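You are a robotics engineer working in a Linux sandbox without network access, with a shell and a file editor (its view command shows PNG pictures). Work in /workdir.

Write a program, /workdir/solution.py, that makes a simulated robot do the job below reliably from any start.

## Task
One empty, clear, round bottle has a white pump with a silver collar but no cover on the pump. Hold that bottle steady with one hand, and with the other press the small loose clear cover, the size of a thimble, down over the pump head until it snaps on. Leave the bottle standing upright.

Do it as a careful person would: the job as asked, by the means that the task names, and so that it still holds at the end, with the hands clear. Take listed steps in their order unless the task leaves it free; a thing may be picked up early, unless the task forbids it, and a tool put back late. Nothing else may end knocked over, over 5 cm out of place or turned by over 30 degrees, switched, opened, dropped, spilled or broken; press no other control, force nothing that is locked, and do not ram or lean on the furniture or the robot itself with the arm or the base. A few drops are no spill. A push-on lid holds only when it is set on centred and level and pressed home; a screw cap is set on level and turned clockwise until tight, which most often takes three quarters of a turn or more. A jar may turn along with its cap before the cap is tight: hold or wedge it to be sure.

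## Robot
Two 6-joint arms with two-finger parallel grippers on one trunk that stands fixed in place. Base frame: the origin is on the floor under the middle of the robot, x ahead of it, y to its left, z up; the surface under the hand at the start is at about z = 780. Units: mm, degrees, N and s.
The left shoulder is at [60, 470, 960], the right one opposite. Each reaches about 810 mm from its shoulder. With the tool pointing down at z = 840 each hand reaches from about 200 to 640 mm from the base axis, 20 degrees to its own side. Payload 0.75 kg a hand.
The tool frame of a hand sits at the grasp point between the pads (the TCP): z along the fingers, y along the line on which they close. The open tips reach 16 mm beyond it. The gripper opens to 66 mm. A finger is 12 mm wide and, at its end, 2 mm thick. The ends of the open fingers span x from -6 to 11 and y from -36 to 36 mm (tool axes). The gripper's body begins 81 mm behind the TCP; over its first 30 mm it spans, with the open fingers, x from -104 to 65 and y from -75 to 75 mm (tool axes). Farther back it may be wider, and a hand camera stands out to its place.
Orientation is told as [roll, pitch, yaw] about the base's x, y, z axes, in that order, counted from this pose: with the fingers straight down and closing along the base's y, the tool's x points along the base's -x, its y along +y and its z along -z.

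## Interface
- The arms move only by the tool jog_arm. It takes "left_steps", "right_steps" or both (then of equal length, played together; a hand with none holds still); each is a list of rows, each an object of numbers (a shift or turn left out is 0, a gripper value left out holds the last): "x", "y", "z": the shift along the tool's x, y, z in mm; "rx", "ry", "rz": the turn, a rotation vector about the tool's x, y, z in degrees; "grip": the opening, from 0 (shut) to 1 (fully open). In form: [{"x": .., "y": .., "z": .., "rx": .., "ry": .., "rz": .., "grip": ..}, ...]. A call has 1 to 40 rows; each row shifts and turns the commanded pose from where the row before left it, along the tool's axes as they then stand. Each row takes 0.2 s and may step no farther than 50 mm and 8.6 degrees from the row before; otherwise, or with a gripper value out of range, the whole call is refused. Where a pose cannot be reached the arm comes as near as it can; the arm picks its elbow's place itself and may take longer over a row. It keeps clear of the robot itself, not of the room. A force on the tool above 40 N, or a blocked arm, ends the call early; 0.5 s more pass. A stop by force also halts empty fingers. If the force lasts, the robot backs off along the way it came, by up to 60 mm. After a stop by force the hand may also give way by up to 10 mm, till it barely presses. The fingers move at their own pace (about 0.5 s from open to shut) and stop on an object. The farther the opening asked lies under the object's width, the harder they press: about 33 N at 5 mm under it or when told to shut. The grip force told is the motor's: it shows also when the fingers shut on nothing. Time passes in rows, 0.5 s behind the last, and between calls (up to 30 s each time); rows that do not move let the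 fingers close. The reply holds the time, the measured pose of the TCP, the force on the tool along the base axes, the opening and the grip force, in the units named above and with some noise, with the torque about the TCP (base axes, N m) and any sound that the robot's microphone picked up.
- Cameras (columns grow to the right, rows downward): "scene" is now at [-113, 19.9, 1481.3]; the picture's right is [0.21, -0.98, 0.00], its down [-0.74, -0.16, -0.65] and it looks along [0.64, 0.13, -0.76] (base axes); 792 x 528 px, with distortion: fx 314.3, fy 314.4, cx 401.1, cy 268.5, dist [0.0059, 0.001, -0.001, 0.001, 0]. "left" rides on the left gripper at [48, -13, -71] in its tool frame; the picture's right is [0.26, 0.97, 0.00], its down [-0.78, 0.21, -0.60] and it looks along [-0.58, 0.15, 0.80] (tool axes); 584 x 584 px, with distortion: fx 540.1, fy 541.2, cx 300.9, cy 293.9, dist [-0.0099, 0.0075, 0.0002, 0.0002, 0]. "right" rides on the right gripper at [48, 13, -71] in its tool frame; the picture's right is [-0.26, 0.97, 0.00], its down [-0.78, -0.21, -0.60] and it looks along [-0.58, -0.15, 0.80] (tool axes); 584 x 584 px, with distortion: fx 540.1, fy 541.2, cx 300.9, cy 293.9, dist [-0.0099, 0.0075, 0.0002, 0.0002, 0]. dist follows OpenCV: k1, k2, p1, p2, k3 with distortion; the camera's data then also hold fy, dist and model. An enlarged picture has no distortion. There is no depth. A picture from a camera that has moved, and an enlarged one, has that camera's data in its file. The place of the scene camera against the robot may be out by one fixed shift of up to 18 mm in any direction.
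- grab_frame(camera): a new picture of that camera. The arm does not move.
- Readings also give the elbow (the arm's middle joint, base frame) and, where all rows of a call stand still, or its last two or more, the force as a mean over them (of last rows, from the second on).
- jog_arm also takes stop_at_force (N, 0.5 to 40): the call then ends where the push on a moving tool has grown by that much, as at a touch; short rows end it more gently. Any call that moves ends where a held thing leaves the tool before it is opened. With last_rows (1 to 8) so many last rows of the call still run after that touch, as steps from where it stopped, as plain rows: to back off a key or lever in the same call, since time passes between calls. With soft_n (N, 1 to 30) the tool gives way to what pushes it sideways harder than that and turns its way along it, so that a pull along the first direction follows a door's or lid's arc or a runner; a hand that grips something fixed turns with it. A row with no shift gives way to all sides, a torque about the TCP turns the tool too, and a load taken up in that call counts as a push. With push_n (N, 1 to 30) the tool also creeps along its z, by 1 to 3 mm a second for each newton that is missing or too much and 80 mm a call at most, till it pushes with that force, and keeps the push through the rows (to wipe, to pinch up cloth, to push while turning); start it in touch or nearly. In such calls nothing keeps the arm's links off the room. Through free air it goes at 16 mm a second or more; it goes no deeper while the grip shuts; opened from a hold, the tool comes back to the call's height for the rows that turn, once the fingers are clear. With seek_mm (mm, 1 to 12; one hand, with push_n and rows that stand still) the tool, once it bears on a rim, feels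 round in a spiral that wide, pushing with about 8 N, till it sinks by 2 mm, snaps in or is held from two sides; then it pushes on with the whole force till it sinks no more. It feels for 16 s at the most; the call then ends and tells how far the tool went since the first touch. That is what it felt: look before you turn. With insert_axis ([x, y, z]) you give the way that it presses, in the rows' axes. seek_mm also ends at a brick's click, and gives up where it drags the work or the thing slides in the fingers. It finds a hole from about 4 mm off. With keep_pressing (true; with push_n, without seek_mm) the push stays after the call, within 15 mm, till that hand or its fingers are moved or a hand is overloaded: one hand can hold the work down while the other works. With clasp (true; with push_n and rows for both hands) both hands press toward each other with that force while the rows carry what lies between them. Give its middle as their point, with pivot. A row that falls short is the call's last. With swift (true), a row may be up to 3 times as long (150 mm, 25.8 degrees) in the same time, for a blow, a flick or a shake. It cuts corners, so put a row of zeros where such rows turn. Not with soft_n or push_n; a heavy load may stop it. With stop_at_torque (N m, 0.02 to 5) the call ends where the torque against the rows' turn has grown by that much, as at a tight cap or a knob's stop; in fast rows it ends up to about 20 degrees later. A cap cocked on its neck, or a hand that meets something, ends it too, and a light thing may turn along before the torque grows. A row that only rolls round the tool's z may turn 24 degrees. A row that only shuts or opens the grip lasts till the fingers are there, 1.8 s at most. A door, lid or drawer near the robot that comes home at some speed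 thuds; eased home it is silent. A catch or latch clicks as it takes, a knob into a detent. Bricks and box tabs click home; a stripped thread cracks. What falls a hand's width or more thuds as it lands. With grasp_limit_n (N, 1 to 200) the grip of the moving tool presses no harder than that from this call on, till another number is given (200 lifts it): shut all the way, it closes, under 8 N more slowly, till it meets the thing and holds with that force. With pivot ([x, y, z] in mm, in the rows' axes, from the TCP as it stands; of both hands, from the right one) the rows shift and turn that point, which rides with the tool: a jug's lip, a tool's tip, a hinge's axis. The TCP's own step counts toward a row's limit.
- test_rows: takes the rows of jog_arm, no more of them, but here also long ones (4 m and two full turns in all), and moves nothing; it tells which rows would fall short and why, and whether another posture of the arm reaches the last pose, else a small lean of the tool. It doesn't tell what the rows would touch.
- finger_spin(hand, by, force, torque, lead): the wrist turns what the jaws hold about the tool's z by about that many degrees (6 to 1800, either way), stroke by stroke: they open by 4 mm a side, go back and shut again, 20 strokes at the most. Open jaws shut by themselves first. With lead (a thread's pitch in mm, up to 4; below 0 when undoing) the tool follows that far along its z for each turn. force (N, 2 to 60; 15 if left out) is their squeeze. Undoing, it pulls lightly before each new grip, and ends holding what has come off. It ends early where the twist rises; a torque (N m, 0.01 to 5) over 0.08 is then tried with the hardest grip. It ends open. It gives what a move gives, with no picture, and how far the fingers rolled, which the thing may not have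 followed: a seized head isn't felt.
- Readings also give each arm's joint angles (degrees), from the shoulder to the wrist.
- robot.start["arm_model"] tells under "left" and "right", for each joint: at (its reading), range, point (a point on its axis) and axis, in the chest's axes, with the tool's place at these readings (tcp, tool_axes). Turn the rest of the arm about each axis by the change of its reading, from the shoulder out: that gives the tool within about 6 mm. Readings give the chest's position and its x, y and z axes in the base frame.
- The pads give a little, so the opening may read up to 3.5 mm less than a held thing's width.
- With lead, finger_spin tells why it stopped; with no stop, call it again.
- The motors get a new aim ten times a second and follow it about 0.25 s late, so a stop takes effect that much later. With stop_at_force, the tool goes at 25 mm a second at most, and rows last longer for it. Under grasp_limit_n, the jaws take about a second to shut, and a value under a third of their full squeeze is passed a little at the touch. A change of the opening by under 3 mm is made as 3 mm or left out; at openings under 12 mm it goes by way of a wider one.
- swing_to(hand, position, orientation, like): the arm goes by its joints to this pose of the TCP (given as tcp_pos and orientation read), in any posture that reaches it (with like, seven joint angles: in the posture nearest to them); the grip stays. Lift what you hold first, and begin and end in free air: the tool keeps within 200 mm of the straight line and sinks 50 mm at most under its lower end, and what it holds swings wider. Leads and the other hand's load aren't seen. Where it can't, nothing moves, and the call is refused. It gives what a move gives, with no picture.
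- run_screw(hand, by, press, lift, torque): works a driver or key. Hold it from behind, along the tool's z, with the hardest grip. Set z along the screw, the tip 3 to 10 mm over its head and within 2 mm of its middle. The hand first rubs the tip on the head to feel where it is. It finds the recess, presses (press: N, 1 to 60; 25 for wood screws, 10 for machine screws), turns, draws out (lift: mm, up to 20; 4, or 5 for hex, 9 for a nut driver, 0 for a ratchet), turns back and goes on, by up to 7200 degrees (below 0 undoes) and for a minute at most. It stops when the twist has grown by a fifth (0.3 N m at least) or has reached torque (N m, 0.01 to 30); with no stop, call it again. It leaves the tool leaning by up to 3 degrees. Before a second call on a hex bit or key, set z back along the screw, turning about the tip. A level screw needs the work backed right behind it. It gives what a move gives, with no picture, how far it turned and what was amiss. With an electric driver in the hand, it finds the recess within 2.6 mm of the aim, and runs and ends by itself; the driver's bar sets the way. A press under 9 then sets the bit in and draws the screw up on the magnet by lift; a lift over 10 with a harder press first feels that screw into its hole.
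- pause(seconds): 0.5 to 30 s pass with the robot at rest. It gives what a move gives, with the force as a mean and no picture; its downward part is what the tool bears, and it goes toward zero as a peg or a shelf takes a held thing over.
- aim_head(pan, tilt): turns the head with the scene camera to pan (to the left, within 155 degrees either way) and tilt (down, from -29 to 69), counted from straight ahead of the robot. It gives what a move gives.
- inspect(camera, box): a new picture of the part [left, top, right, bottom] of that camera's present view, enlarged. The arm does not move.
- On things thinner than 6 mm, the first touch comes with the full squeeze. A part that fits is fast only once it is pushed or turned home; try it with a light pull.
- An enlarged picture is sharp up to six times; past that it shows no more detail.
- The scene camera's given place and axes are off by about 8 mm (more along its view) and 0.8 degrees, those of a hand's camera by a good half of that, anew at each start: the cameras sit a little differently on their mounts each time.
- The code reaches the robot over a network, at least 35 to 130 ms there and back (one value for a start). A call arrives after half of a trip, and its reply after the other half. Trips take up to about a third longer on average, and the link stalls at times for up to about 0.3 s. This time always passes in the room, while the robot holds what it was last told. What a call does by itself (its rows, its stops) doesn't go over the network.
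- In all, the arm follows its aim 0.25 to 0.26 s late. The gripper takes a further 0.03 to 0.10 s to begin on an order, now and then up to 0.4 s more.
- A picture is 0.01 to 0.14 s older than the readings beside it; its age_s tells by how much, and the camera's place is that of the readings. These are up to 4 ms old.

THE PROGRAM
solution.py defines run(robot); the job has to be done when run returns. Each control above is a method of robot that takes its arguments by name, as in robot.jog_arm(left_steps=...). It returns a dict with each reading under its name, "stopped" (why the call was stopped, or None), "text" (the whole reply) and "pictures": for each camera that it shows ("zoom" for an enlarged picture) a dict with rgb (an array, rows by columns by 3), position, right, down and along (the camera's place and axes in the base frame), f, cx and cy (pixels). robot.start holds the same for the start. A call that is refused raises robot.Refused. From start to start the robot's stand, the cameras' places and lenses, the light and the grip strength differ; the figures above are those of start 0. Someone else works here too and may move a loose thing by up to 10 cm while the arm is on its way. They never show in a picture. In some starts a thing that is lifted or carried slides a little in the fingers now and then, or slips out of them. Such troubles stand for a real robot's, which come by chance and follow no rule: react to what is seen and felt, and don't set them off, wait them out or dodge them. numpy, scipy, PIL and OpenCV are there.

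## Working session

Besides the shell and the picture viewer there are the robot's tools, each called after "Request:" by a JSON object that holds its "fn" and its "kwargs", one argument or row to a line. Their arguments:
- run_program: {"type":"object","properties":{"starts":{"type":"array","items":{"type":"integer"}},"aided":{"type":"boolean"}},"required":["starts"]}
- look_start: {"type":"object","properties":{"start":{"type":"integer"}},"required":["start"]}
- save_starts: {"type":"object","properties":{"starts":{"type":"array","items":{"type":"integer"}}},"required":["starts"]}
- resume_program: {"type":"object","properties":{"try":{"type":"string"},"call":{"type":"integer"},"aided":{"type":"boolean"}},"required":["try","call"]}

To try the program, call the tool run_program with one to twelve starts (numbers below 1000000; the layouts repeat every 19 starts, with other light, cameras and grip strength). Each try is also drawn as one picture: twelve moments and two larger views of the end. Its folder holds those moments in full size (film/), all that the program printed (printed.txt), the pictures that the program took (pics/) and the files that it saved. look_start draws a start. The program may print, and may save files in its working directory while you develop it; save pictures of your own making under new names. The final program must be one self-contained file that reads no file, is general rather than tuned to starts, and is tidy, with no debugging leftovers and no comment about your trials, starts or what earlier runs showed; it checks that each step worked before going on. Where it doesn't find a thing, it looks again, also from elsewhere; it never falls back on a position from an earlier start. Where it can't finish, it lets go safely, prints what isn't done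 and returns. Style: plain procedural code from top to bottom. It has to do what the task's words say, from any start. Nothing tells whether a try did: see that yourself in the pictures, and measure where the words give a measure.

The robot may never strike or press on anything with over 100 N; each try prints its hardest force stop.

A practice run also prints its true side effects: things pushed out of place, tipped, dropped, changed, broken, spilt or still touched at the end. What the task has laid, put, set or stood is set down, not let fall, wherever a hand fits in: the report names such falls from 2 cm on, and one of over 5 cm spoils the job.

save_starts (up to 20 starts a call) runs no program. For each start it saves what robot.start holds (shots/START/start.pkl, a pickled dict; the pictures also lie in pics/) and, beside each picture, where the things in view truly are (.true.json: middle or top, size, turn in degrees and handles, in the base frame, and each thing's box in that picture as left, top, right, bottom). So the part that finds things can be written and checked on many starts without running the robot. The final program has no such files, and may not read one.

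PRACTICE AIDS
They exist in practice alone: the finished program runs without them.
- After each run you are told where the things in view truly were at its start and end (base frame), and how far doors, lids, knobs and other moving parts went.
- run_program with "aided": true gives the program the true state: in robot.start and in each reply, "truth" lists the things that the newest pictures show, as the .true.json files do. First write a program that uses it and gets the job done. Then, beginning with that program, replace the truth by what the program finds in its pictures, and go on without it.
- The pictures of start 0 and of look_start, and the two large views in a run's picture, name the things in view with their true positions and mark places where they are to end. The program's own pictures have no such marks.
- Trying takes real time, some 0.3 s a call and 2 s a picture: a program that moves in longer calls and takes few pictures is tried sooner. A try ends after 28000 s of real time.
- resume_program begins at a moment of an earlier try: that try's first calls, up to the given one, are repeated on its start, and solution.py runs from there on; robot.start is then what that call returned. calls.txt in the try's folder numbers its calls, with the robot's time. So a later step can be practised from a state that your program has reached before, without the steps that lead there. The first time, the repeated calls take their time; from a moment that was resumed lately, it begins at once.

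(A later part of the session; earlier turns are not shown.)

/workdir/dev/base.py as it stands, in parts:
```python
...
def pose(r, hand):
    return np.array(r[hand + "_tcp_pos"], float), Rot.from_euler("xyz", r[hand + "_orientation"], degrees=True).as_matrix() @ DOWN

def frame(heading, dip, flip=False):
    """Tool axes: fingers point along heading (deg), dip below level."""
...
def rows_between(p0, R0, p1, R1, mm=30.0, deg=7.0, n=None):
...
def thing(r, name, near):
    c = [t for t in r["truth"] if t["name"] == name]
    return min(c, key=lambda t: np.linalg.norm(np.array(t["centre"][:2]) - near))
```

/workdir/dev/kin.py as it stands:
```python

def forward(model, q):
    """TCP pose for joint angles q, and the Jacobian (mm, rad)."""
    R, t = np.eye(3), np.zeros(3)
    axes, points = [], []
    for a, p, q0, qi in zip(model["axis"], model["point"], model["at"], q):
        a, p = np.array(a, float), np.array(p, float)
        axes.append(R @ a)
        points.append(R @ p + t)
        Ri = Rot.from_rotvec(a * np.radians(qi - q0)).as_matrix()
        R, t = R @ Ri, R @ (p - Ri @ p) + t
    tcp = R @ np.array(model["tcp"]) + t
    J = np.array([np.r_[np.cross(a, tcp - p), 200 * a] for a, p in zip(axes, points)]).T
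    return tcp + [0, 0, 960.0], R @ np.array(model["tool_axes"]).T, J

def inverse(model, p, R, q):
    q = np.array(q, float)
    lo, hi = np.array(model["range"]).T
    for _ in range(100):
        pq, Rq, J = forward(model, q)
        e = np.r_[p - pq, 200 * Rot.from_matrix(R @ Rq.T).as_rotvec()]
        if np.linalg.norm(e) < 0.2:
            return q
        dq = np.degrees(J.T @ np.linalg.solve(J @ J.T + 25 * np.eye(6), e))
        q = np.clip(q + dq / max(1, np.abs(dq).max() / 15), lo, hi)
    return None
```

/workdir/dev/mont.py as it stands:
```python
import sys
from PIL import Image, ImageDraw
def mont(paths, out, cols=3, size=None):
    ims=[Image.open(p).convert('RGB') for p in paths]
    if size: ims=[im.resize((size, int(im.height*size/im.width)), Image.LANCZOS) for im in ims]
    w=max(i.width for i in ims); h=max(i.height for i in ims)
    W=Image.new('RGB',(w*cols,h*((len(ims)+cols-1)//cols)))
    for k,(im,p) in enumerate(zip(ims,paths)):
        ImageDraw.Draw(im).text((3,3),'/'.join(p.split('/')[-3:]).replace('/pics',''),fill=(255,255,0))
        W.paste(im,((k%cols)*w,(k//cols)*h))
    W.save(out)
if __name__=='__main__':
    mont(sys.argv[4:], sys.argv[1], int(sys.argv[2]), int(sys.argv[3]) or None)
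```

```bash
cd /workdir && cat > dev/e2.py <<'EOF'

def run(robot):
    r = robot.start
    cap = np.array(thing(r, "overcap", [360, -80])["centre"])
    bot = np.array(thing(r, "treatment pump", [520, -50])["centre"])
    cmd = {h: pose(r, h) for h in ("left", "right")}
    def go(h, p, R, quiet=False, extra=[], **k):
        p = np.array(p, float)
        rows = rows_between(*cmd[h], p, R) + extra
        r = robot.jog_arm(**{h + "_steps": rows}, **k)
        cmd[h] = (p, R)
        pm, Rm = pose(r, h)
        print(h[0], "t=%.1f" % r["t"], "cmd", p.round(1), "err", (pm - p).round(1), np.degrees(Rot.from_matrix(Rm @ R.T).as_rotvec()).round(1), r[h + "_joint angles"], r[h + "_force"], r[h + "_finger_gap"], r[h + "_grasp_force"], r["stopped"])
        return r
    def pic(c):
        r = robot.grab_frame(camera=c)
        for t in r["truth"]:
            if t["name"] in ("overcap", "treatment pump") and abs(t["centre"][1] + 70) < 200: print("     ", c, t["name"], t["centre"], t["tilt"], t["yaw"])
        return r
    robot.aim_head(pan=-5, tilt=45)
    R = frame(15, 48)
    go("right", [cap[0] - 40, cap[1] - 10, 900], R); pic("right")
    go("right", [cap[0] - 20, cap[1] - 5, 840], R); pic("right")
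    go("right", [cap[0], cap[1], 815], R); pic("right")
    go("right", [cap[0], cap[1], 803], R); pic("right")
    r = go("right", [cap[0], cap[1], 803], R, extra=[{"grip": 0.0}], grasp_limit_n=12); pic("right")
    print(r["text"])
    go("right", [cap[0], cap[1], 830], R); pic("right")
    go("right", [cap[0], cap[1], 960], R); pic("right")
    R = frame(42, 48)
    p = np.array([bot[0] - 30, bot[1] - 30, 962.0])
    go("right", p, R); pic("right")
    for d in ([1, 0, 0], [-1, 0, 0], [0, 1, 0], [0, -1, 0], [0, 0, 1], [0, 0, -1]):
        print("dir", d)
        for k in range(8):
            p = p + d
            go("right", p, R)
    go("right", [bot[0], bot[1], 965], R); pic("right")
    L = frame(-35, 5)
    go("left", [bot[0] - 100, bot[1] + 70, 930], L); pic("left")
    go("left", [bot[0] - 60, bot[1] + 42, 865], L); pic("left")
    go("left", [bot[0] - 30, bot[1] + 21, 862], L); pic("left")
    go("left", [bot[0], bot[1], 862], L); pic("left"); pic("right"); 
    r = pic("scene")
    p = r["pictures"]["scene"]
    d = np.array([bot[0], bot[1], 930]) - p["position"]
    u = p["cx"] + p["f"] * d @ p["right"] / (d @ p["along"]); v = p["cy"] + p["f"] * d @ p["down"] / (d @ p["along"])
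    r = robot.inspect(camera="scene", box=[int(u - 66), int(v - 44), int(u + 66), int(v + 44)])
EOF
cat dev/base.py dev/e2.py > solution.py
```

```text
(no output)
```

Request:
{"fn": "run_program", "kwargs": {
  "starts": [0],
  "aided": true
}}

```text
start 0: the program ran to its end; ended at 67 s after 78 calls; force stops 0; side effects: pump clear overcap is still touched; picture: runs/003_start0/film.png
truly, at the start (base frame, mm): round bottle middle [550.0, -70.0, 843.0], turned -90.0 degrees; treatment pump middle [550.0, -70.0, 853.0], turned -90.0 degrees; clear round bottle pump head middle [550.0, -70.0, 925.0], slid to -0.0 (shut 0.0, open 5.0); overcap middle [390.0, -100.0, 794.0], turned -90.0 degrees; round bottle middle [567.0, 111.0, 799.0], turned 2.0 degrees; round bottle middle [605.0, 111.0, 799.0], turned 2.0 degrees
truly, at the end (base frame, mm): round bottle middle [550.0, -70.0, 843.0], turned -90.0 degrees; treatment pump middle [550.0, -70.0, 853.0], turned -90.0 degrees; overcap middle [551.0, -72.0, 956.0], turned -63.0 degrees; clear round bottle pump head middle [550.0, -70.0, 925.0], slid to -0.0 (shut 0.0, open 5.0); round bottle middle [567.0, 111.0, 799.0], turned 2.0 degrees; round bottle middle [605.0, 111.0, 799.0], turned 2.0 degrees; round bottle middle [643.0, 112.0, 799.0], turned 1.0 degrees; round bottle middle [680.0, 114.0, 799.0], turned -179.0 degrees; drip tray middle [625.0, -395.0, 791.0], turned -90.0 degrees; lotion sample bottle middle [677.0, -447.0, 846.0], turned -90.0 degrees
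truly, parts that move: clear round bottle pump head slides from 0 (shut) to 5 (open) mm: -0 at the start, -0 to -0 on the way, -0 at the end; clear square bottle pump head slides from 0 (shut) to 5 (open) mm: -0 at the start, -0 to -0 on the way, -0 at the end
8.5] [-1.8, 0.4, -4.3] 19.9 9.3 None
r t=52.4 cmd [ 520. -100.  968.] err [-1.3  0.7 -9.3] [-0.7  1.3  0.3] [37.9, 24.1, 0.0, 85.2, 6.2, 30.4, -8.5] [0.4, 1.9, -2.7] 19.9 10.2 None
r t=53.3 cmd [ 520. -100.  967.] err [-1.2  0.8 -8.1] [-0.6  1.2  0.3] [37.9, 24.1, 0.0, 85.2, 6.2, 30.3, -8.6] [3.8, 4.0, -0.8] 19.9 10.0 None
r t=54.2 cmd [ 520. -100.  966.] err [-0.8  0.7 -6.7] [-0.5  1.1  0.3] [37.9, 24.1, 0.0, 85.2, 6.3, 30.2, -8.6] [3.4, 4.1, 0.3] 19.9 9.6 None
r t=55.0 cmd [ 520. -100.  965.] err [-0.5  0.8 -5.4] [-0.5  1.   0.3] [37.9, 24.1, 0.0, 85.2, 6.3, 30.1, -8.6] [8.1, 5.3, 2.0] 19.9 9.8 None
r t=55.9 cmd [ 520. -100.  964.] err [-0.4  1.2 -4.1] [-0.4  0.9  0.3] [37.9, 24.1, 0.0, 85.2, 6.3, 29.9, -8.7] [6.9, 4.9, 3.1] 19.9 9.6 None
r t=56.7 cmd [ 520. -100.  963.] err [-0.2  1.4 -3. ] [-0.3  0.8  0.3] [37.9, 24.1, 0.0, 85.2, 6.4, 29.8, -8.7] [8.5, 7.7, 3.8] 19.9 9.9 None
r t=57.6 cmd [ 520. -100.  962.] err [-0.5  1.3 -3.3] [-0.3  0.8  0.3] [37.8, 24.1, 0.0, 85.5, 6.4, 29.5, -8.7] [8.1, 8.0, 3.1] 19.9 9.8 None
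r t=58.6 cmd [550. -70. 965.] err [-1.5 -2.6  2. ] [0.1 0.2 0.2] [38.2, 30.9, 0.0, 72.8, 4.9, 34.7, -6.8] [-15.8, -13.8, -2.9] 19.9 9.9 None
      right treatment pump [550.0, -70.0, 853.0] 0 -90.0
      right overcap [551.0, -74.0, 955.0] 0 -63.0
l t=62.2 cmd [450.   0. 930.] err [-2.9  1.   2.6] [-0.   0.6  0. ] [57.7, 34.4, 0.0, 103.4, -148.1, 46.6, 159.4] [-6.6, 9.4, 6.4] 66.0 0.0 None
      left treatment pump [550.0, -70.0, 853.0] 0 -90.0
      left overcap [551.0, -73.0, 956.0] 0 -63.0
l t=63.6 cmd [490. -28. 865.] err [-2.5  0.8  4.4] [-0.2 -0.1  0.1] [55.4, 49.3, 0.0, 89.1, -151.6, 46.8, 161.5] [-10.1, 12.2, 6.2] 66.0 0.1 None
      left treatment pump [550.0, -70.0, 853.0] 0 -90.0
      left overcap [551.0, -73.0, 956.0] 0 -63.0
l t=64.8 cmd [520. -49. 862.] err [-2.4  0.3  4.1] [-0.3 -0.  -0.2] [53.9, 54.6, 0.0, 77.9, -151.0, 41.1, 159.2] [-11.1, 13.6, 6.8] 66.0 0.1 None
      left treatment pump [550.0, -70.0, 853.0] 0 -90.0
      left overcap [551.0, -72.0, 956.0] 0 -63.0
l t=66.0 cmd [550. -70. 862.] err [-2.9 -1.2  4.3] [-0.3 -0.  -0.1] [52.7, 60.5, 0.0, 64.6, -147.9, 34.3, 154.3] [-13.6, 15.5, 8.0] 66.0 0.1 None
      left treatment pump [550.0, -70.0, 853.0] 0 -90.0
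      left overcap [551.0, -72.0, 956.0] 1 -63.0
      right treatment pump [550.0, -70.0, 853.0] 0 -90.0
      right overcap [551.0, -72.0, 956.0] 1 -63.0
      scene treatment pump [550.0, -70.0, 853.0] 0 -90.0
      scene overcap [551.0, -72.0, 956.0] 1 -63.0
```

```bash
cd /workdir && cat runs/003_start0/printed.txt | grep -v "^left_\|^chest\|elbow" | cut -c1-170 | head -92; P=runs/003_start0/pics; ls $P/*.png | tr '\n' ' '; python3 dev/mont.py /tmp/m.png 4 480 $(ls $P/*right.png | tail -n +2); python3 dev/mont.py /tmp/m2.png 3 0 $(ls $P/*left.png | tail -n +2) $P/*zoom.png
```

```text
r t=3.5 cmd [ 350. -110.  900.] err [2.8 1.1 7.7] [ 0.6 -0.4 -0.6] [63.5, 13.3, 0.0, 114.4, -58.4, 36.5, 93.2] [1.2, 1.6, 6.5] 66.0 0.1 None
      right treatment pump [550.0, -70.0, 853.0] 0 -90.0
      right overcap [390.0, -100.0, 794.0] 0 -90.0
r t=4.9 cmd [ 370. -105.  840.] err [-2.  -1.7  4.6] [-0.  -0.2 -0.3] [61.5, 22.8, 0.0, 114.5, -71.3, 31.1, 106.6] [-6.7, -8.7, 4.8] 66.0 0.1 None
      right treatment pump [550.0, -70.0, 853.0] 0 -90.0
      right overcap [390.0, -100.0, 794.0] 0 -90.0
r t=6.1 cmd [ 390. -100.  815.] err [-1.3 -1.4  4.9] [-0.2 -0.3 -0. ] [59.2, 28.2, 0.0, 111.3, -76.1, 29.0, 109.9] [-7.9, -11.3, 4.7] 66.0 0.0 None
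      right treatment pump [550.0, -70.0, 853.0] 0 -90.0
      right overcap [390.0, -100.0, 794.0] 0 -90.0
r t=7.1 cmd [ 390. -100.  803.] err [-0.6 -0.6  5.5] [ 0.  -0.3 -0.1] [59.2, 30.0, 0.0, 111.1, -79.2, 28.5, 113.5] [-6.8, -7.0, 5.4] 66.0 0.1 None
      right treatment pump [550.0, -70.0, 853.0] 0 -90.0
      right overcap [390.0, -100.0, 794.0] 0 -90.0
r t=11.3 cmd [ 390. -100.  803.] err [0.3 0.2 4.3] [ 0.2 -0.3 -0.2] [59.1, 30.3, 0.0, 111.0, -79.8, 28.5, 114.2] [-3.9, -5.9, 4.6] 20.1 8.9 None
      right treatment pump [550.0, -70.0, 853.0] 0 -90.0
      right overcap [391.0, -105.0, 794.0] 1 -90.0
t: 11.3
right_tcp_pos: [390.3, -99.8, 807.3]
right_orientation: [0.2, -42.4, 14.7]
right_force: [-3.9, -5.9, 4.6]
right_mean force: [-4.65, -7.06, 4.99]
right_moment: [0.13, 0.16, 0.16]
right_finger_gap: 20.1
right_grasp_force: 8.9
right_joint angles: [59.1, 30.3, 0.0, 111.0, -79.8, 28.5, 114.2]
right joints allow a turn about the tool's z of: [60.0, -290.0]
head pan, tilt: [-5.1, 45.1]
r t=12.4 cmd [ 390. -100.  830.] err [ -1.8  -3.9 -12.9] [-1.4  0.6 -0.1] [59.1, 28.4, 0.0, 110.9, -72.9, 29.3, 106.2] [2.6, 4.8, -9.0] 20.0 9.9 None
      right treatment pump [550.0, -70.0, 853.0] 0 -90.0
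      right overcap [389.0, -109.0, 804.0] 2 -90.0
r t=14.2 cmd [ 390. -100.  960.] err [  0.   -2.3 -15.4] [-1.4  1.  -0.1] [58.9, 13.7, 0.0, 104.4, -45.7, 40.4, 73.8] [1.0, -1.6, -8.7] 20.0 10.2 None
      right treatment pump [550.0, -70.0, 853.0] 0 -90.0
      right overcap [390.0, -105.0, 931.0] 2 -90.0
r t=16.1 cmd [ 520. -100.  962.] err [-3.1 -0.4  2.1] [ 0.1 -0.3  0.2] [38.1, 22.8, 0.0, 86.9, 5.8, 28.3, -8.2] [-14.8, -9.6, -2.6] 20.0 9.4 None
      right treatment pump [550.0, -70.0, 853.0] 0 -90.0
      right overcap [519.0, -102.0, 952.0] 1 -63.0
dir [1, 0, 0]
r t=17.1 cmd [ 521. -100.  962.] err [-2.5 -0.3  2.3] [ 0.3 -0.1  0.2] [37.8, 23.1, 0.0, 86.4, 6.3, 28.5, -8.7] [-14.8, -11.1, -2.3] 20.0 9.7 None
r t=18.0 cmd [ 522. -100.  962.] err [-2.7  0.1  2.5] [ 0.3 -0.1  0.2] [37.8, 23.3, 0.0, 86.2, 6.3, 28.6, -8.7] [-15.6, -10.8, -1.7] 20.0 9.5 None
r t=18.8 cmd [ 523. -100.  962.] err [-2.1 -0.3  2.5] [ 0.2 -0.   0.2] [37.7, 23.4, 0.0, 85.9, 6.5, 28.8, -9.0] [-14.9, -10.4, -2.4] 20.0 10.3 None
r t=19.7 cmd [ 524. -100.  962.] err [-2.1  0.   2.5] [ 0.2 -0.   0.1] [37.7, 23.6, 0.0, 85.6, 6.5, 28.9, -9.0] [-15.6, -9.8, -1.9] 20.0 9.6 None
r t=20.5 cmd [ 525. -100.  962.] err [-2.6 -0.4  2.5] [ 0.2 -0.   0.2] [37.6, 23.6, 0.0, 85.6, 6.6, 28.9, -9.2] [-15.6, -10.1, -3.0] 20.0 9.9 None
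r t=21.4 cmd [ 526. -100.  962.] err [-2.5 -0.2  2.4] [ 0.2 -0.   0.2] [37.5, 23.8, 0.0, 85.3, 6.7, 29.0, -9.3] [-15.4, -11.5, -1.8] 20.0 9.6 None
r t=22.2 cmd [ 527. -100.  962.] err [-2.3 -0.5  2.7] [ 0.2 -0.1  0.2] [37.4, 23.9, 0.0, 85.0, 6.8, 29.1, -9.5] [-16.6, -9.9, -2.2] 20.0 9.8 None
r t=23.0 cmd [ 528. -100.  962.] err [-1.4  0.2  2.8] [ 0.2 -0.1  0.2] [37.3, 24.2, 0.0, 84.5, 6.9, 29.4, -9.6] [-15.6, -11.8, -2.3] 20.0 9.3 None
dir [-1, 0, 0]
r t=23.9 cmd [ 527. -100.  962.] err [-0.3  0.2  2.9] [ 0.2 -0.1  0.2] [37.3, 24.2, 0.0, 84.5, 6.9, 29.4, -9.7] [-7.1, -4.2, 0.7] 20.0 10.3 None
r t=24.7 cmd [ 526. -100.  962.] err [0.7 0.2 2.8] [ 0.2 -0.1  0.2] [37.3, 24.3, 0.0, 84.4, 6.9, 29.4, -9.7] [-1.3, -1.8, 1.9] 20.0 10.2 None
r t=25.6 cmd [ 525. -100.  962.] err [1.7 0.1 2.6] [ 0.2 -0.1  0.2] [37.3, 24.3, 0.0, 84.5, 6.9, 29.4, -9.6] [4.7, 1.5, 3.9] 20.0 10.2 None
r t=26.4 cmd [ 524. -100.  962.] err [ 2.1 -0.6  1.5] [0.1 0.1 0.1] [37.3, 24.3, 0.0, 84.6, 6.8, 29.4, -9.5] [7.1, 3.8, 4.0] 20.0 9.4 None
r t=27.4 cmd [ 523. -100.  962.] err [ 2.6 -0.2  1.2] [0.1 0.1 0.1] [37.4, 24.3, 0.0, 84.7, 6.7, 29.4, -9.3] [7.2, 4.1, 4.1] 20.0 9.8 None
r t=28.2 cmd [ 522. -100.  962.] err [ 1.8 -0.4 -1.6] [-0.1  0.3  0.1] [37.5, 24.3, 0.0, 85.0, 6.6, 29.3, -9.2] [8.7, 5.2, 4.0] 20.0 10.0 None
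r t=29.0 cmd [ 521. -100.  962.] err [ 1.8 -1.2 -4. ] [-0.2  0.5  0. ] [37.5, 24.3, 0.0, 85.4, 6.6, 29.1, -9.1] [10.4, 6.6, 3.6] 20.0 9.5 None
r t=29.9 cmd [ 520. -100.  962.] err [ 1.9 -0.3 -4.5] [-0.2  0.6  0.1] [37.6, 24.3, 0.0, 85.5, 6.4, 29.1, -8.9] [10.4, 7.9, 2.0] 20.0 9.9 None
dir [0, 1, 0]
r t=30.7 cmd [520. -99. 962.] err [ 1.7 -1.3 -4.7] [-0.2  0.6  0.1] [37.6, 24.3, 0.0, 85.6, 6.4, 29.1, -8.9] [9.6, 6.5, 2.3] 20.0 9.8 None
r t=31.6 cmd [520. -98. 962.] err [ 0.8 -1.3 -4.7] [-0.2  0.6  0.1] [37.8, 24.2, 0.0, 85.6, 6.2, 29.0, -8.6] [5.6, 3.3, 1.9] 20.0 9.0 None
r t=32.4 cmd [520. -97. 962.] err [ 0.2 -1.5 -4.8] [-0.3  0.5  0.1] [37.9, 24.2, 0.0, 85.6, 6.0, 29.0, -8.4] [4.9, 2.0, 1.1] 20.0 9.6 None
r t=33.4 cmd [520. -96. 962.] err [-0.4 -1.9 -4.6] [-0.3  0.5  0.1] [38.0, 24.2, 0.0, 85.6, 5.8, 29.0, -8.1] [-3.2, -3.7, -0.6] 20.0 9.8 None
r t=34.2 cmd [520. -95. 962.] err [-0.6 -2.2 -4.4] [-0.3  0.5  0.1] [38.2, 24.2, 0.0, 85.6, 5.6, 29.0, -7.9] [-5.8, -5.9, -3.2] 20.0 9.8 None
r t=35.1 cmd [520. -94. 962.] err [-0.6 -3.  -4.1] [-0.3  0.5  0.2] [38.2, 24.2, 0.0, 85.5, 5.6, 29.0, -7.8] [-9.4, -9.1, -3.3] 20.0 9.6 None
r t=35.9 cmd [520. -93. 962.] err [-0.5 -2.5 -2.3] [-0.1  0.3  0.1] [38.3, 24.2, 0.0, 85.3, 5.4, 29.0, -7.6] [-11.6, -10.0, -4.2] 20.0 10.0 None
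r t=36.8 cmd [520. -92. 962.] err [-0.8 -2.8 -2.2] [-0.1  0.3  0.1] [38.4, 24.3, 0.0, 85.2, 5.3, 29.0, -7.3] [-8.6, -7.3, -2.4] 20.0 9.6 None
dir [0, -1, 0]
r t=37.6 cmd [520. -93. 962.] err [-0.7 -1.6 -2. ] [-0.1  0.3  0.1] [38.4, 24.3, 0.0, 85.2, 5.3, 29.0, -7.3] [-9.2, -8.2, -2.7] 20.0 9.5 None
r t=38.5 cmd [520. -94. 962.] err [-0.6 -0.5 -1.8] [-0.1  0.2  0.1] [38.4, 24.3, 0.0, 85.2, 5.3, 29.0, -7.3] [-5.6, -3.7, -2.1] 19.9 9.9 None
r t=39.3 cmd [520. -95. 962.] err [-0.7  0.7 -1.8] [-0.   0.2  0.2] [38.4, 24.3, 0.0, 85.1, 5.4, 29.0, -7.5] [-0.7, -0.2, 1.4] 19.9 9.5 None
r t=40.1 cmd [520. -96. 962.] err [-0.8  1.7 -1.8] [-0.   0.2  0.3] [38.4, 24.3, 0.0, 85.1, 5.5, 29.0, -7.7] [3.9, 2.9, 2.3] 19.9 9.6 None
r t=41.0 cmd [520. -97. 962.] err [-0.4  2.1 -2. ] [-0.1  0.2  0.3] [38.3, 24.3, 0.0, 85.2, 5.6, 29.0, -7.9] [6.8, 5.9, 3.0] 19.9 9.6 None
r t=41.9 cmd [520. -98. 962.] err [-0.3  1.6 -3. ] [-0.2  0.4  0.3] [38.1, 24.3, 0.0, 85.3, 5.9, 29.0, -8.2] [7.5, 7.6, 1.9] 19.9 9.4 None
r t=42.7 cmd [520. -99. 962.] err [-0.3  2.5 -3.2] [-0.2  0.4  0.2] [38.1, 24.3, 0.0, 85.4, 5.9, 29.0, -8.2] [7.7, 8.2, 2.0] 19.9 10.3 None
r t=43.6 cmd [ 520. -100.  962.] err [-1.   1.8 -6.3] [-0.4  0.7  0.3] [38.0, 24.3, 0.0, 85.8, 6.1, 28.9, -8.5] [9.9, 10.1, 3.0] 19.9 9.9 None
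dir [0, 0, 1]
r t=44.4 cmd [ 520. -100.  963.] err [-1.   1.7 -7.4] [-0.4  0.7  0.3] [38.0, 24.2, 0.0, 85.9, 6.1, 28.9, -8.5] [5.7, 5.2, 0.2] 19.9 9.5 None
r t=45.2 cmd [ 520. -100.  964.] err [-1.   1.6 -8.3] [-0.4  0.7  0.3] [38.0, 24.2, 0.0, 85.9, 6.1, 28.9, -8.5] [3.8, 4.9, -2.0] 19.9 10.1 None
r t=46.1 cmd [ 520. -100.  965.] err [-1.   1.5 -9.3] [-0.4  0.7  0.2] [38.0, 24.2, 0.0, 85.9, 6.1, 28.9, -8.5] [3.5, 3.1, -3.9] 19.9 10.2 None
r t=46.9 cmd [ 520. -100.  966.] err [ -1.2   0.6 -10.6] [-0.5  0.9  0.2] [37.9, 24.2, 0.0, 85.9, 6.1, 29.2, -8.5] [-3.7, -1.7, -5.3] 19.9 9.6 None
r t=47.7 cmd [ 520. -100.  967.] err [ -1.4   0.5 -11.6] [-0.6  1.   0.2] [37.9, 24.2, 0.0, 85.9, 6.1, 29.3, -8.5] [-4.2, -2.6, -6.1] 19.9 9.8 None
r t=48.6 cmd [ 520. -100.  968.] err [ -1.4   0.4 -12.1] [-0.6  1.   0.2] [37.9, 24.2, 0.0, 85.7, 6.1, 29.5, -8.5] [-6.0, -4.7, -6.1] 19.9 9.8 None
r t=49.9 cmd [ 520. -100.  969.] err [ -1.3   0.6 -11.2] [-0.7  1.2  0.3] [37.9, 24.2, 0.0, 85.3, 6.2, 30.3, -8.5] [-1.0, 1.3, -3.9] 19.9 9.7 None
r t=50.7 cmd [ 520. -100.  970.] err [ -1.4   0.5 -12. ] [-0.7  1.3  0.3] [37.9, 24.1, 0.0, 85.2, 6.2, 30.3, -8.5] [-5.0, -2.3, -6.9] 19.9 9.7 None
dir [0, 0, -1]
r t=51.6 cmd [ 520. -100.  969.] err [ -1.3   0.5 -10.7] [-0.7  1.3  0.3] [37.9, 24.1, 0.0, 85.2, 6.2, 30.4, -8.5] [-1.8, 0.4, -4.3] 19.9 9.3 None
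r t=52.4 cmd [ 520. -100.  968.] err [-1.3  0.7 -9.3] [-0.7  1.3  0.3] [37.9, 24.1, 0.0, 85.2, 6.2, 30.4, -8.5] [0.4, 1.9, -2.7] 19.9 10.2 None
r t=53.3 cmd [ 520. -100.  967.] err [-1.2  0.8 -8.1] [-0.6  1.2  0.3] [37.9, 24.1, 0.0, 85.2, 6.2, 30.3, -8.6] [3.8, 4.0, -0.8] 19.9 10.0 None
r t=54.2 cmd [ 520. -100.  966.] err [-0.8  0.7 -6.7] [-0.5  1.1  0.3] [37.9, 24.1, 0.0, 85.2, 6.3, 30.2, -8.6] [3.4, 4.1, 0.3] 19.9 9.6 None
r t=55.0 cmd [ 520. -100.  965.] err [-0.5  0.8 -5.4] [-0.5  1.   0.3] [37.9, 24.1, 0.0, 85.2, 6.3, 30.1, -8.6] [8.1, 5.3, 2.0] 19.9 9.8 None
r t=55.9 cmd [ 520. -100.  964.] err [-0.4  1.2 -4.1] [-0.4  0.9  0.3] [37.9, 24.1, 0.0, 85.2, 6.3, 29.9, -8.7] [6.9, 4.9, 3.1] 19.9 9.6 None
r t=56.7 cmd [ 520. -100.  963.] err [-0.2  1.4 -3. ] [-0.3  0.8  0.3] [37.9, 24.1, 0.0, 85.2, 6.4, 29.8, -8.7] [8.5, 7.7, 3.8] 19.9 9.9 None
r t=57.6 cmd [ 520. -100.  962.] err [-0.5  1.3 -3.3] [-0.3  0.8  0.3] [37.8, 24.1, 0.0, 85.5, 6.4, 29.5, -8.7] [8.1, 8.0, 3.1] 19.9 9.8 None
r t=58.6 cmd [550. -70. 965.] err [-1.5 -2.6  2. ] [0.1 0.2 0.2] [38.2, 30.9, 0.0, 72.8, 4.9, 34.7, -6.8] [-15.8, -13.8, -2.9] 19.9 9.9 None
      right treatment pump [550.0, -70.0, 853.0] 0 -90.0
      right overcap [551.0, -74.0, 955.0] 0 -63.0
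runs/003_start0/pics/000_left.png runs/003_start0/pics/000_right.png runs/003_start0/pics/000_scene.png runs/003_start0/pics/003_right.png runs/003_start0/pics/005_right.png runs/003_start0/pics/008_right.png runs/003_start0/pics/010_right.png runs/003_start0/pics/013_right.png runs/003_start0/pics/015_right.png runs/003_start0/pics/017_right.png runs/003_start0/pics/019_right.png runs/003_start0/pics/078_right.png runs/003_start0/pics/080_left.png runs/003_start0/pics/082_left.png runs/003_start0/pics/085_left.png runs/003_start0/pics/087_left.png runs/003_start0/pics/088_right.png runs/003_start0/pics/089_scene.png runs/003_start0/pics/090_zoom.png 
```

View /tmp/m.png

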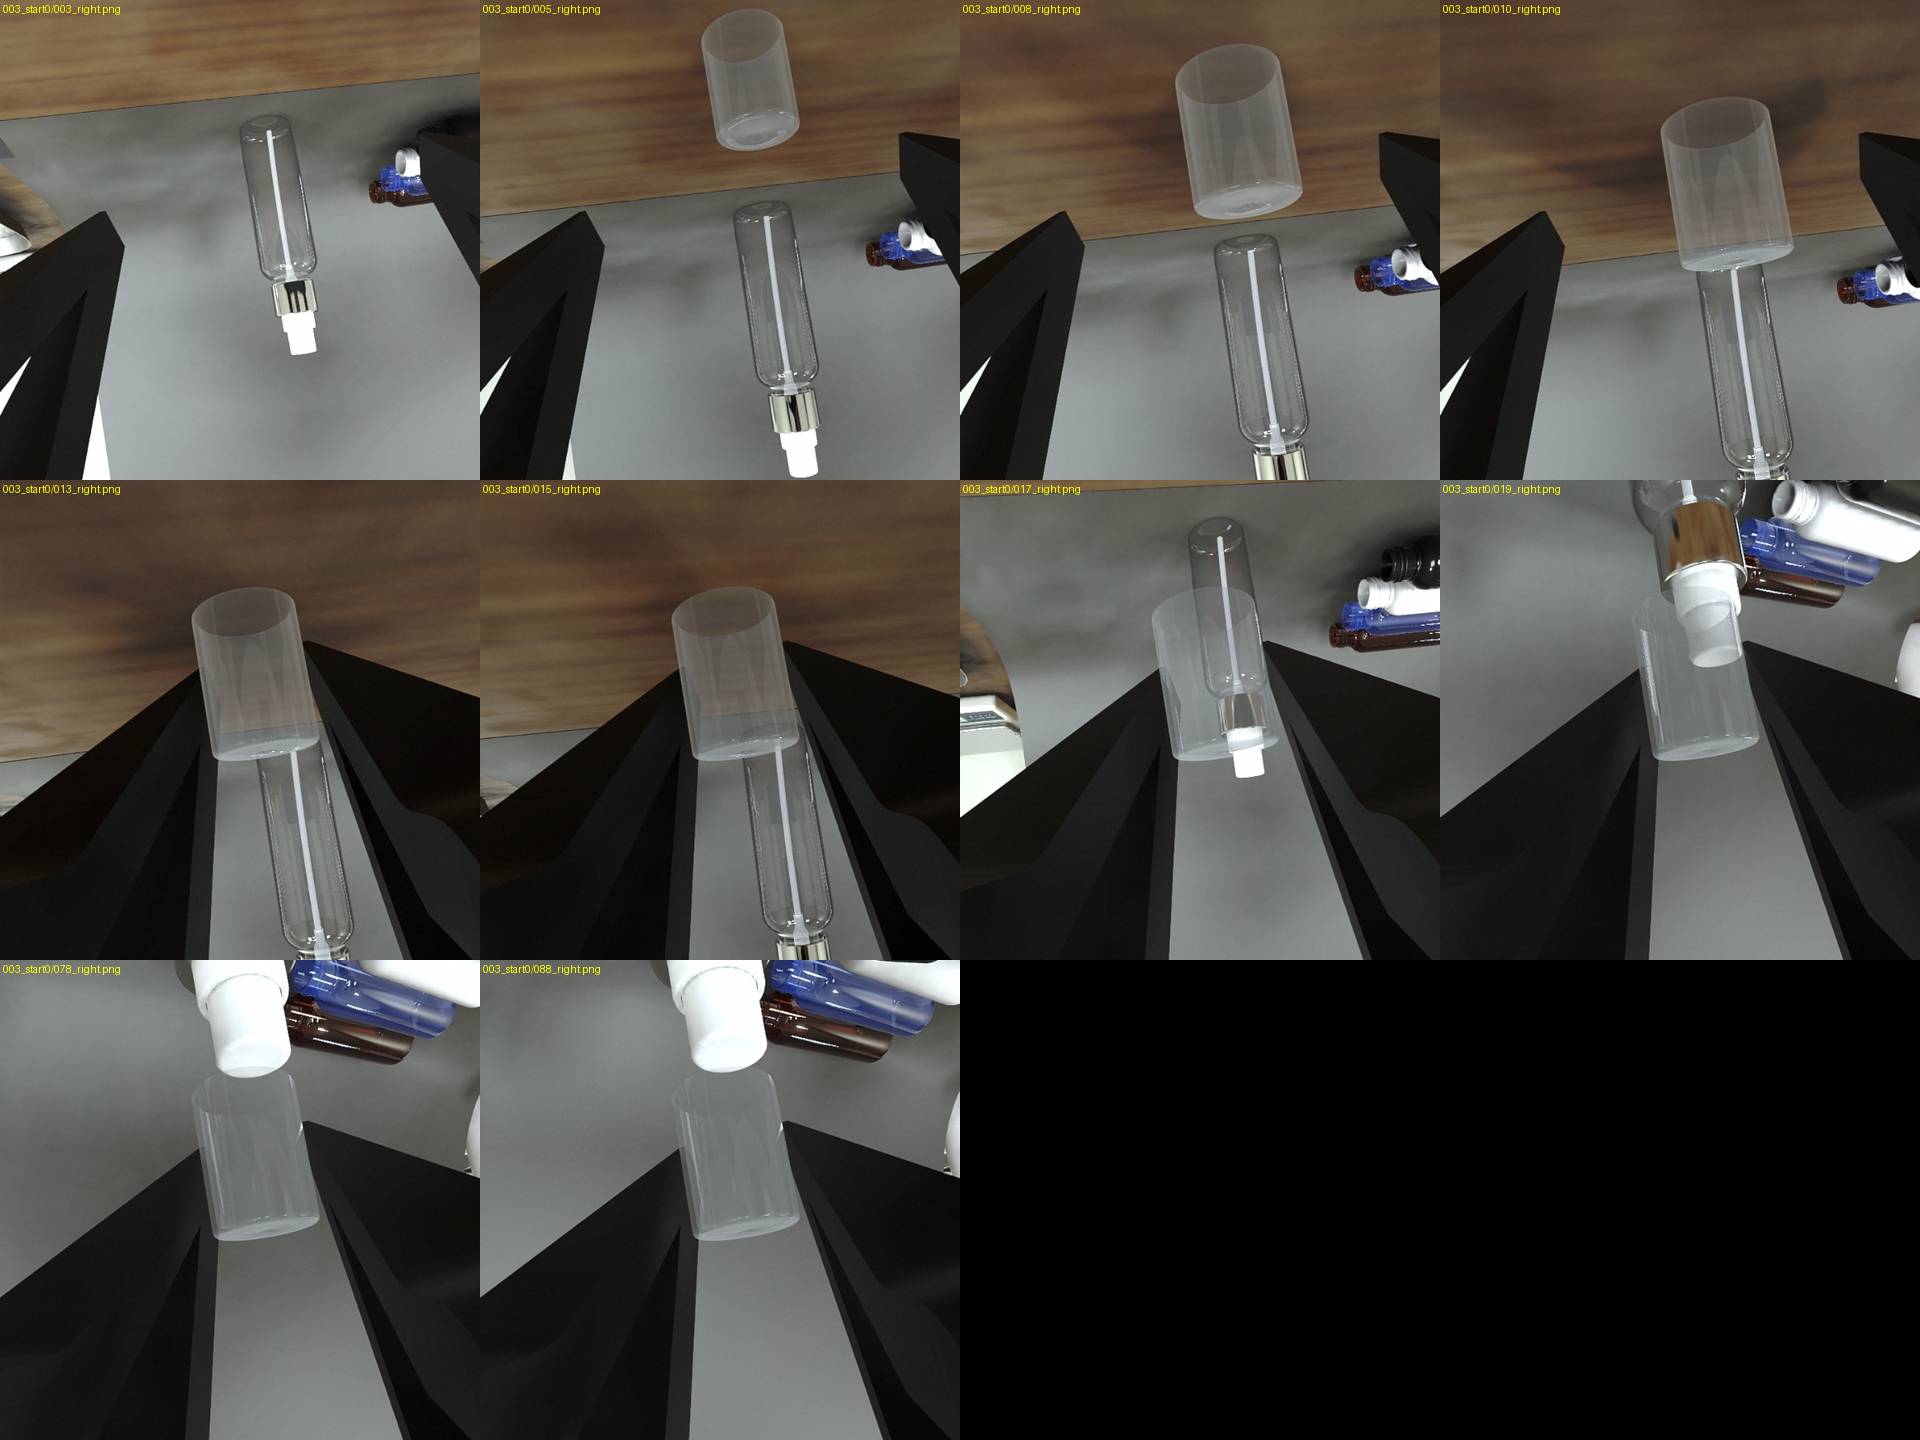

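View /tmp/m2.png

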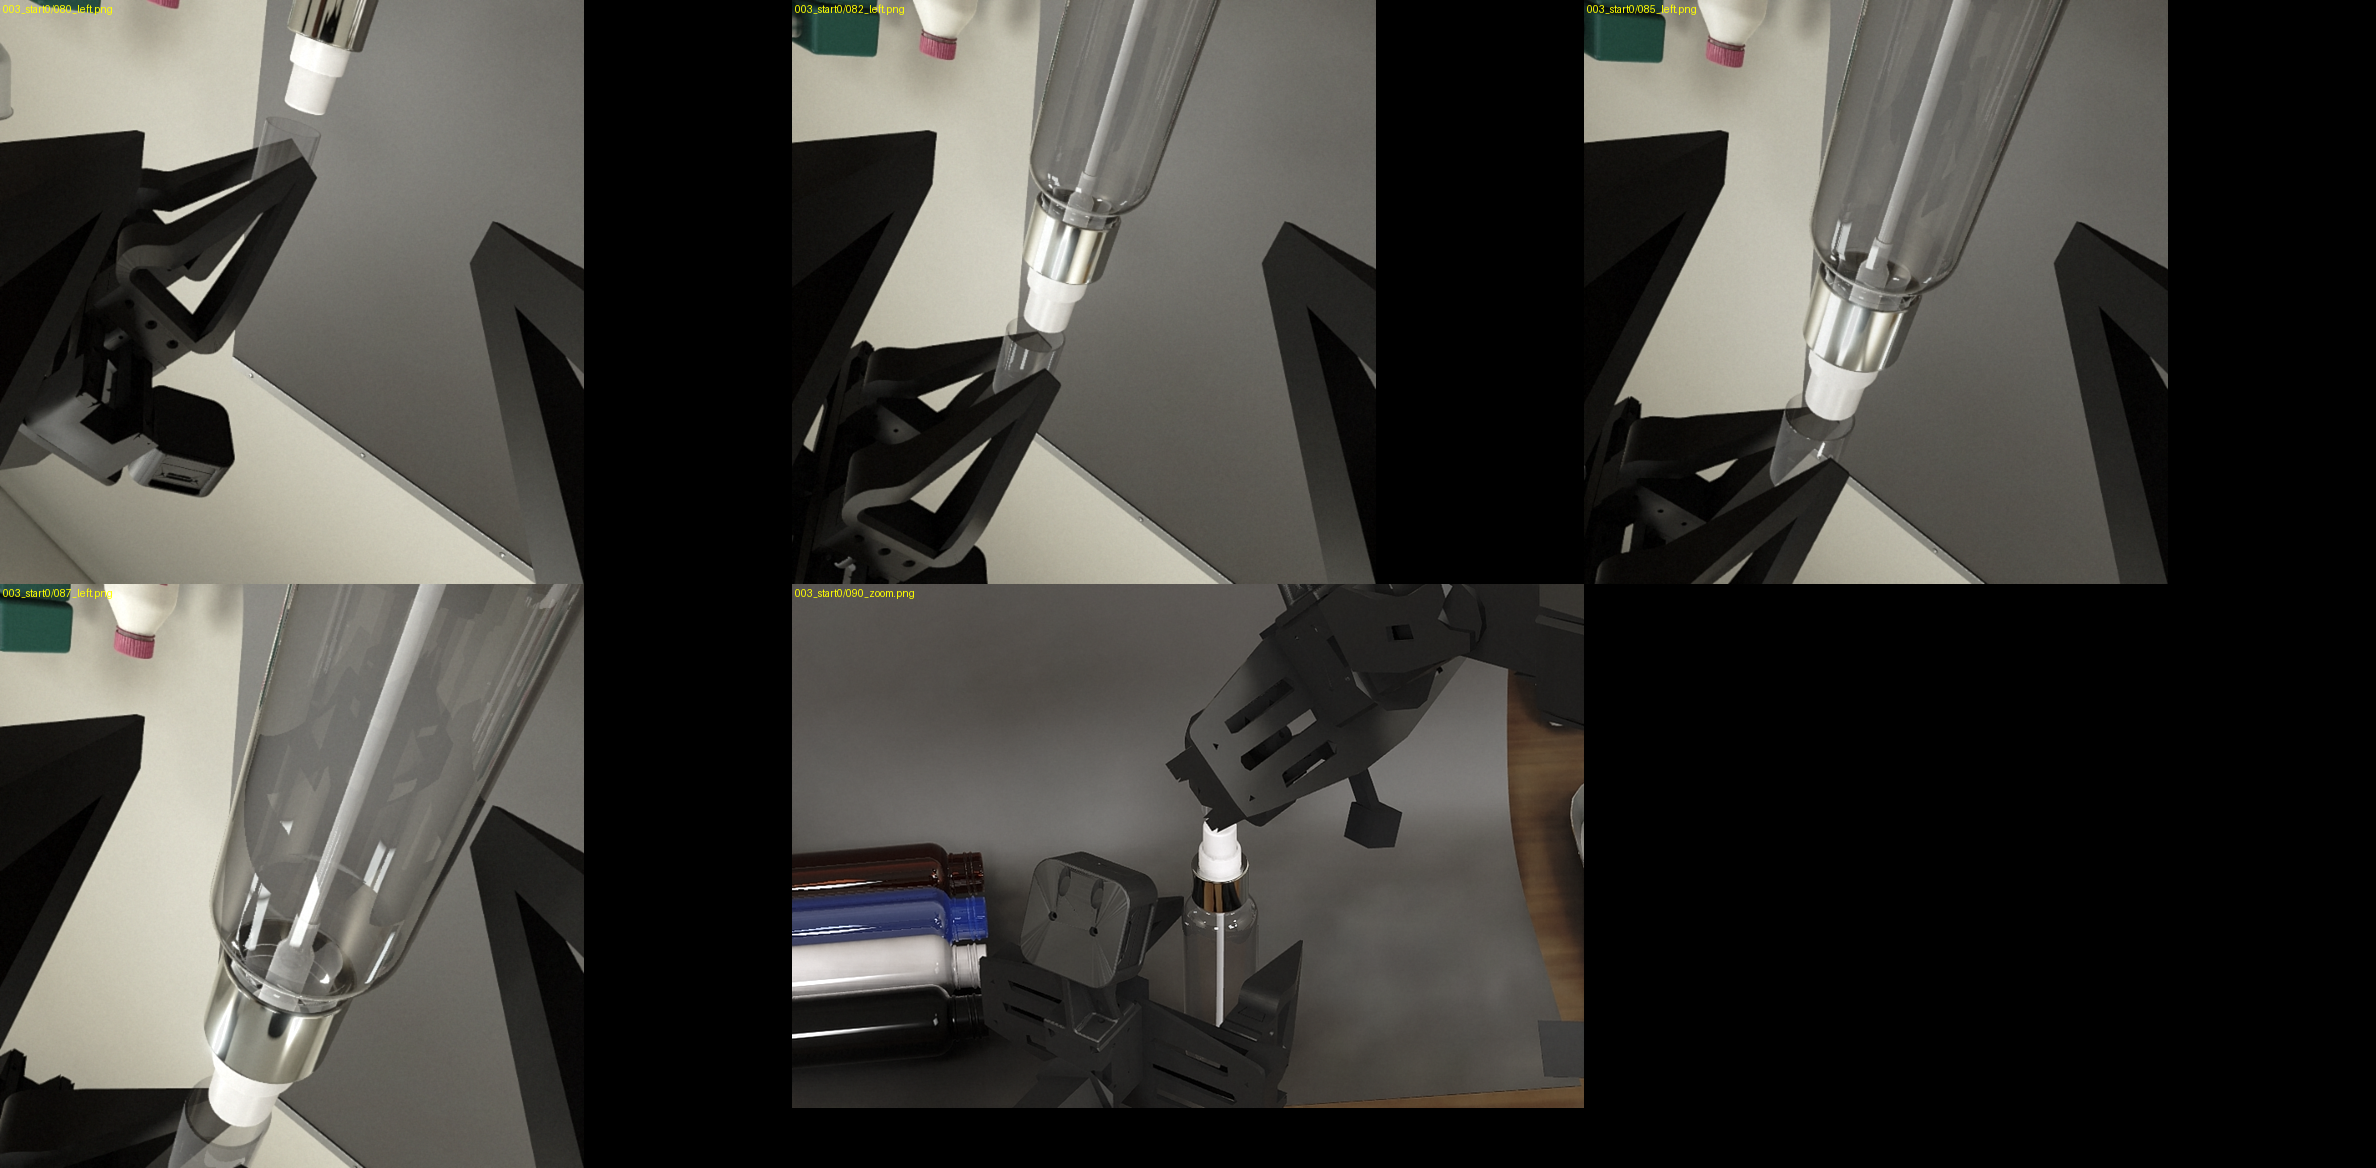

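```bash
cd /workdir && cat > dev/e3.py <<'EOF'

def run(robot):
    r = robot.start
    M = r["arm_model"]
    bot = np.array(thing(r, "treatment pump", [520, -50])["centre"])
    cmd = {h: pose(r, h) for h in ("left", "right")}
    log = []
    def go(h, p, R, extra=[], **k):
        p = np.array(p, float)
        r = robot.jog_arm(**{h + "_steps": rows_between(*cmd[h], p, R) + extra}, **k)
        cmd[h] = (p, R)
        log.append((h, p, R, {k: v for k, v in r.items() if k not in ("pictures", "text")}))
        return r
    for h, p, R in (("right", [bot[0] - 40, bot[1] - 40, 965], frame(42, 48)), ("left", [bot[0] - 60, bot[1] + 42, 870], frame(-35, 3))):
        if h == "left":
            go("right", [bot[0] - 100, bot[1] - 150, 1000], frame(30, 50))
            go(h, [p[0] - 40, p[1] + 30, 950], R)
        r = go(h, p, R)
        robot.grab_frame(camera=h)
        q = inverse(M[h], *cmd[h], r[h + "_joint angles"])
        sg = np.array([1, -1, 0, 1, 1, 1, 1.0])
        for d, n in ((0.15, 14), (-0.15, 24), (0.15, 12)):
            for k in range(n):
                q = q + d * sg
                go(h, *forward(M[h], q)[:2])
            robot.grab_frame(camera=h)
        for k in range(3):
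            r = robot.pause(seconds=3)
            log.append((h, *cmd[h], {k: v for k, v in r.items() if k not in ("pictures", "text")}))
    pickle.dump((M, log), open("log.pkl", "wb"))
EOF
cat dev/base.py dev/kin.py dev/e3.py > solution.py
```

```text
(no output)
```

Request:
{"fn": "run_program", "kwargs": {
  "starts": [1,2,3],
  "aided": true
}}

```text
start 1: the program ran to its end; ended at 114 s after 118 calls; force stops 0; side effects: none; picture: runs/004_start1/film.png
truly, at the start (base frame, mm): round bottle middle [500.0, -20.0, 843.0], turned -90.0 degrees; treatment pump middle [500.0, -20.0, 853.0], turned -90.0 degrees; clear round bottle pump head middle [500.0, -20.0, 925.0], slid to -0.0 (shut 0.0, open 5.0); round bottle middle [517.0, 161.0, 799.0], turned 2.0 degrees; overcap middle [340.0, -50.0, 794.0], turned -90.0 degrees; round bottle middle [555.0, 161.0, 799.0], turned 2.0 degrees; round bottle middle [593.0, 162.0, 799.0], turned 1.0 degrees; round bottle middle [630.0, 164.0, 799.0], turned -179.0 degrees; overcap middle [503.0, 485.0, 914.0], turned -78.0 degrees; clear square bottle pump head middle [503.0, 485.0, 916.0], slid to -0.0 (shut 0.0, open 5.0); short treatment pump middle [503.0, 485.0, 848.0], turned -78.0 degrees; overcap middle [627.0, -397.0, 927.0], turned -90.0 degrees; clear lotion sample bottle pump head middle [627.0, -397.0, 929.0], slid to -0.0 (shut 0.0, open 5.0); square bottle middle [503.0, 485.0, 838.0], turned -78.0 degrees; treatment pump middle [627.0, -397.0, 857.0], turned -90.0 degrees; drip tray middle [575.0, -345.0, 791.0], turned -90.0 degrees
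truly, at the end (base frame, mm): round bottle middle [500.0, -20.0, 843.0], turned -90.0 degrees; treatment pump middle [500.0, -20.0, 853.0], turned -90.0 degrees; clear round bottle pump head middle [500.0, -20.0, 925.0], slid to -0.0 (shut 0.0, open 5.0); overcap middle [340.0, -50.0, 794.0], turned -90.0 degrees; round bottle middle [517.0, 161.0, 799.0], turned 2.0 degrees; round bottle middle [555.0, 161.0, 799.0], turned 2.0 degrees; round bottle middle [593.0, 162.0, 799.0], turned 1.0 degrees; round bottle middle [630.0, 164.0, 799.0], turned -179.0 degrees; drip tray middle [575.0, -345.0, 791.0], turned -90.0 degrees; lotion sample bottle middle [627.0, -397.0, 846.0], turned -90.0 degrees
truly, parts that move: clear round bottle pump head slides from 0 (shut) to 5 (open) mm: -0 at the start, -0 to -0 on the way, -0 at the end; clear square bottle pump head slides from 0 (shut) to 5 (open) mm: -0 at the start, -0 to -0 on the way, -0 at the end; clear lotion sample bottle pump head slides from 0 (shut) to 5 (open) mm: -0 at the start, -0 to -0 on the way, -0 at the end

start 2: the program ran to its end; ended at 109 s after 118 calls; force stops 0; side effects: none; picture: runs/004_start2/film.png
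truly, at the start (base frame, mm): round bottle middle [500.0, -70.0, 843.0], turned -90.0 degrees; treatment pump middle [500.0, -70.0, 853.0], turned -90.0 degrees; clear round bottle pump head middle [500.0, -70.0, 925.0], slid to -0.0 (shut 0.0, open 5.0); overcap middle [340.0, -100.0, 794.0], turned -90.0 degrees; round bottle middle [517.0, 111.0, 799.0], turned 2.0 degrees; overcap middle [627.0, -447.0, 927.0], turned -90.0 degrees; clear lotion sample bottle pump head middle [627.0, -447.0, 929.0], slid to -0.0 (shut 0.0, open 5.0); treatment pump middle [627.0, -447.0, 857.0], turned -90.0 degrees; round bottle middle [555.0, 111.0, 799.0], turned 2.0 degrees; drip tray middle [575.0, -395.0, 791.0], turned -90.0 degrees; lotion sample bottle middle [627.0, -447.0, 846.0], turned -90.0 degrees; round bottle middle [593.0, 112.0, 799.0], turned 1.0 degrees; round bottle middle [630.0, 114.0, 799.0], turned -179.0 degrees
truly, at the end (base frame, mm): round bottle middle [500.0, -70.0, 843.0], turned -90.0 degrees; treatment pump middle [500.0, -70.0, 853.0], turned -90.0 degrees; clear round bottle pump head middle [500.0, -70.0, 925.0], slid to -0.0 (shut 0.0, open 5.0); overcap middle [340.0, -100.0, 794.0], turned -90.0 degrees; round bottle middle [517.0, 111.0, 799.0], turned 2.0 degrees; round bottle middle [555.0, 111.0, 799.0], turned 2.0 degrees; round bottle middle [593.0, 112.0, 799.0], turned 1.0 degrees; round bottle middle [630.0, 114.0, 799.0], turned -179.0 degrees; drip tray middle [575.0, -395.0, 791.0], turned -90.0 degrees; small beaker middle [615.0, -575.0, 808.0], turned -105.0 degrees
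truly, parts that move: clear round bottle pump head slides from 0 (shut) to 5 (open) mm: -0 at the start, -0 to -0 on the way, -0 at the end; clear lotion sample bottle pump head slides from 0 (shut) to 5 (open) mm: -0 at the start, -0 to -0 on the way, -0 at the end; clear square bottle pump head slides from 0 (shut) to 5 (open) mm: -0 at the start, -0 to -0 on the way, -0 at the end

start 3: the program ran to its end; ended at 110 s after 118 calls; force stops 0; side effects: none; picture: runs/004_start3/film.png
truly, at the start (base frame, mm): round bottle middle [550.0, -70.0, 843.0], turned -90.0 degrees; treatment pump middle [550.0, -70.0, 853.0], turned -90.0 degrees; clear round bottle pump head middle [550.0, -70.0, 925.0], slid to -0.0 (shut 0.0, open 5.0); overcap middle [390.0, -100.0, 794.0], turned -90.0 degrees; round bottle middle [567.0, 111.0, 799.0], turned 2.0 degrees; round bottle middle [605.0, 111.0, 799.0], turned 2.0 degrees
truly, at the end (base frame, mm): round bottle middle [550.0, -70.0, 843.0], turned -90.0 degrees; treatment pump middle [550.0, -70.0, 853.0], turned -90.0 degrees; clear round bottle pump head middle [550.0, -70.0, 925.0], slid to -0.0 (shut 0.0, open 5.0); overcap middle [390.0, -100.0, 794.0], turned -90.0 degrees; round bottle middle [567.0, 111.0, 799.0], turned 2.0 degrees; round bottle middle [605.0, 111.0, 799.0], turned 2.0 degrees; round bottle middle [643.0, 112.0, 799.0], turned 1.0 degrees; round bottle middle [680.0, 114.0, 799.0], turned -179.0 degrees; drip tray middle [625.0, -395.0, 791.0], turned -90.0 degrees; lotion sample bottle middle [677.0, -447.0, 846.0], turned -90.0 degrees
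truly, parts that move: clear round bottle pump head slides from 0 (shut) to 5 (open) mm: -0 at the start, -0 to -0 on the way, -0 at the end; clear lotion sample bottle pump head slides from 0 (shut) to 5 (open) mm: -0 at the start, -0 to -0 on the way, -0 at the end; clear square bottle pump head slides from 0 (shut) to 5 (open) mm: -0 at the start, -0 to -0 on the way, -0 at the end
```

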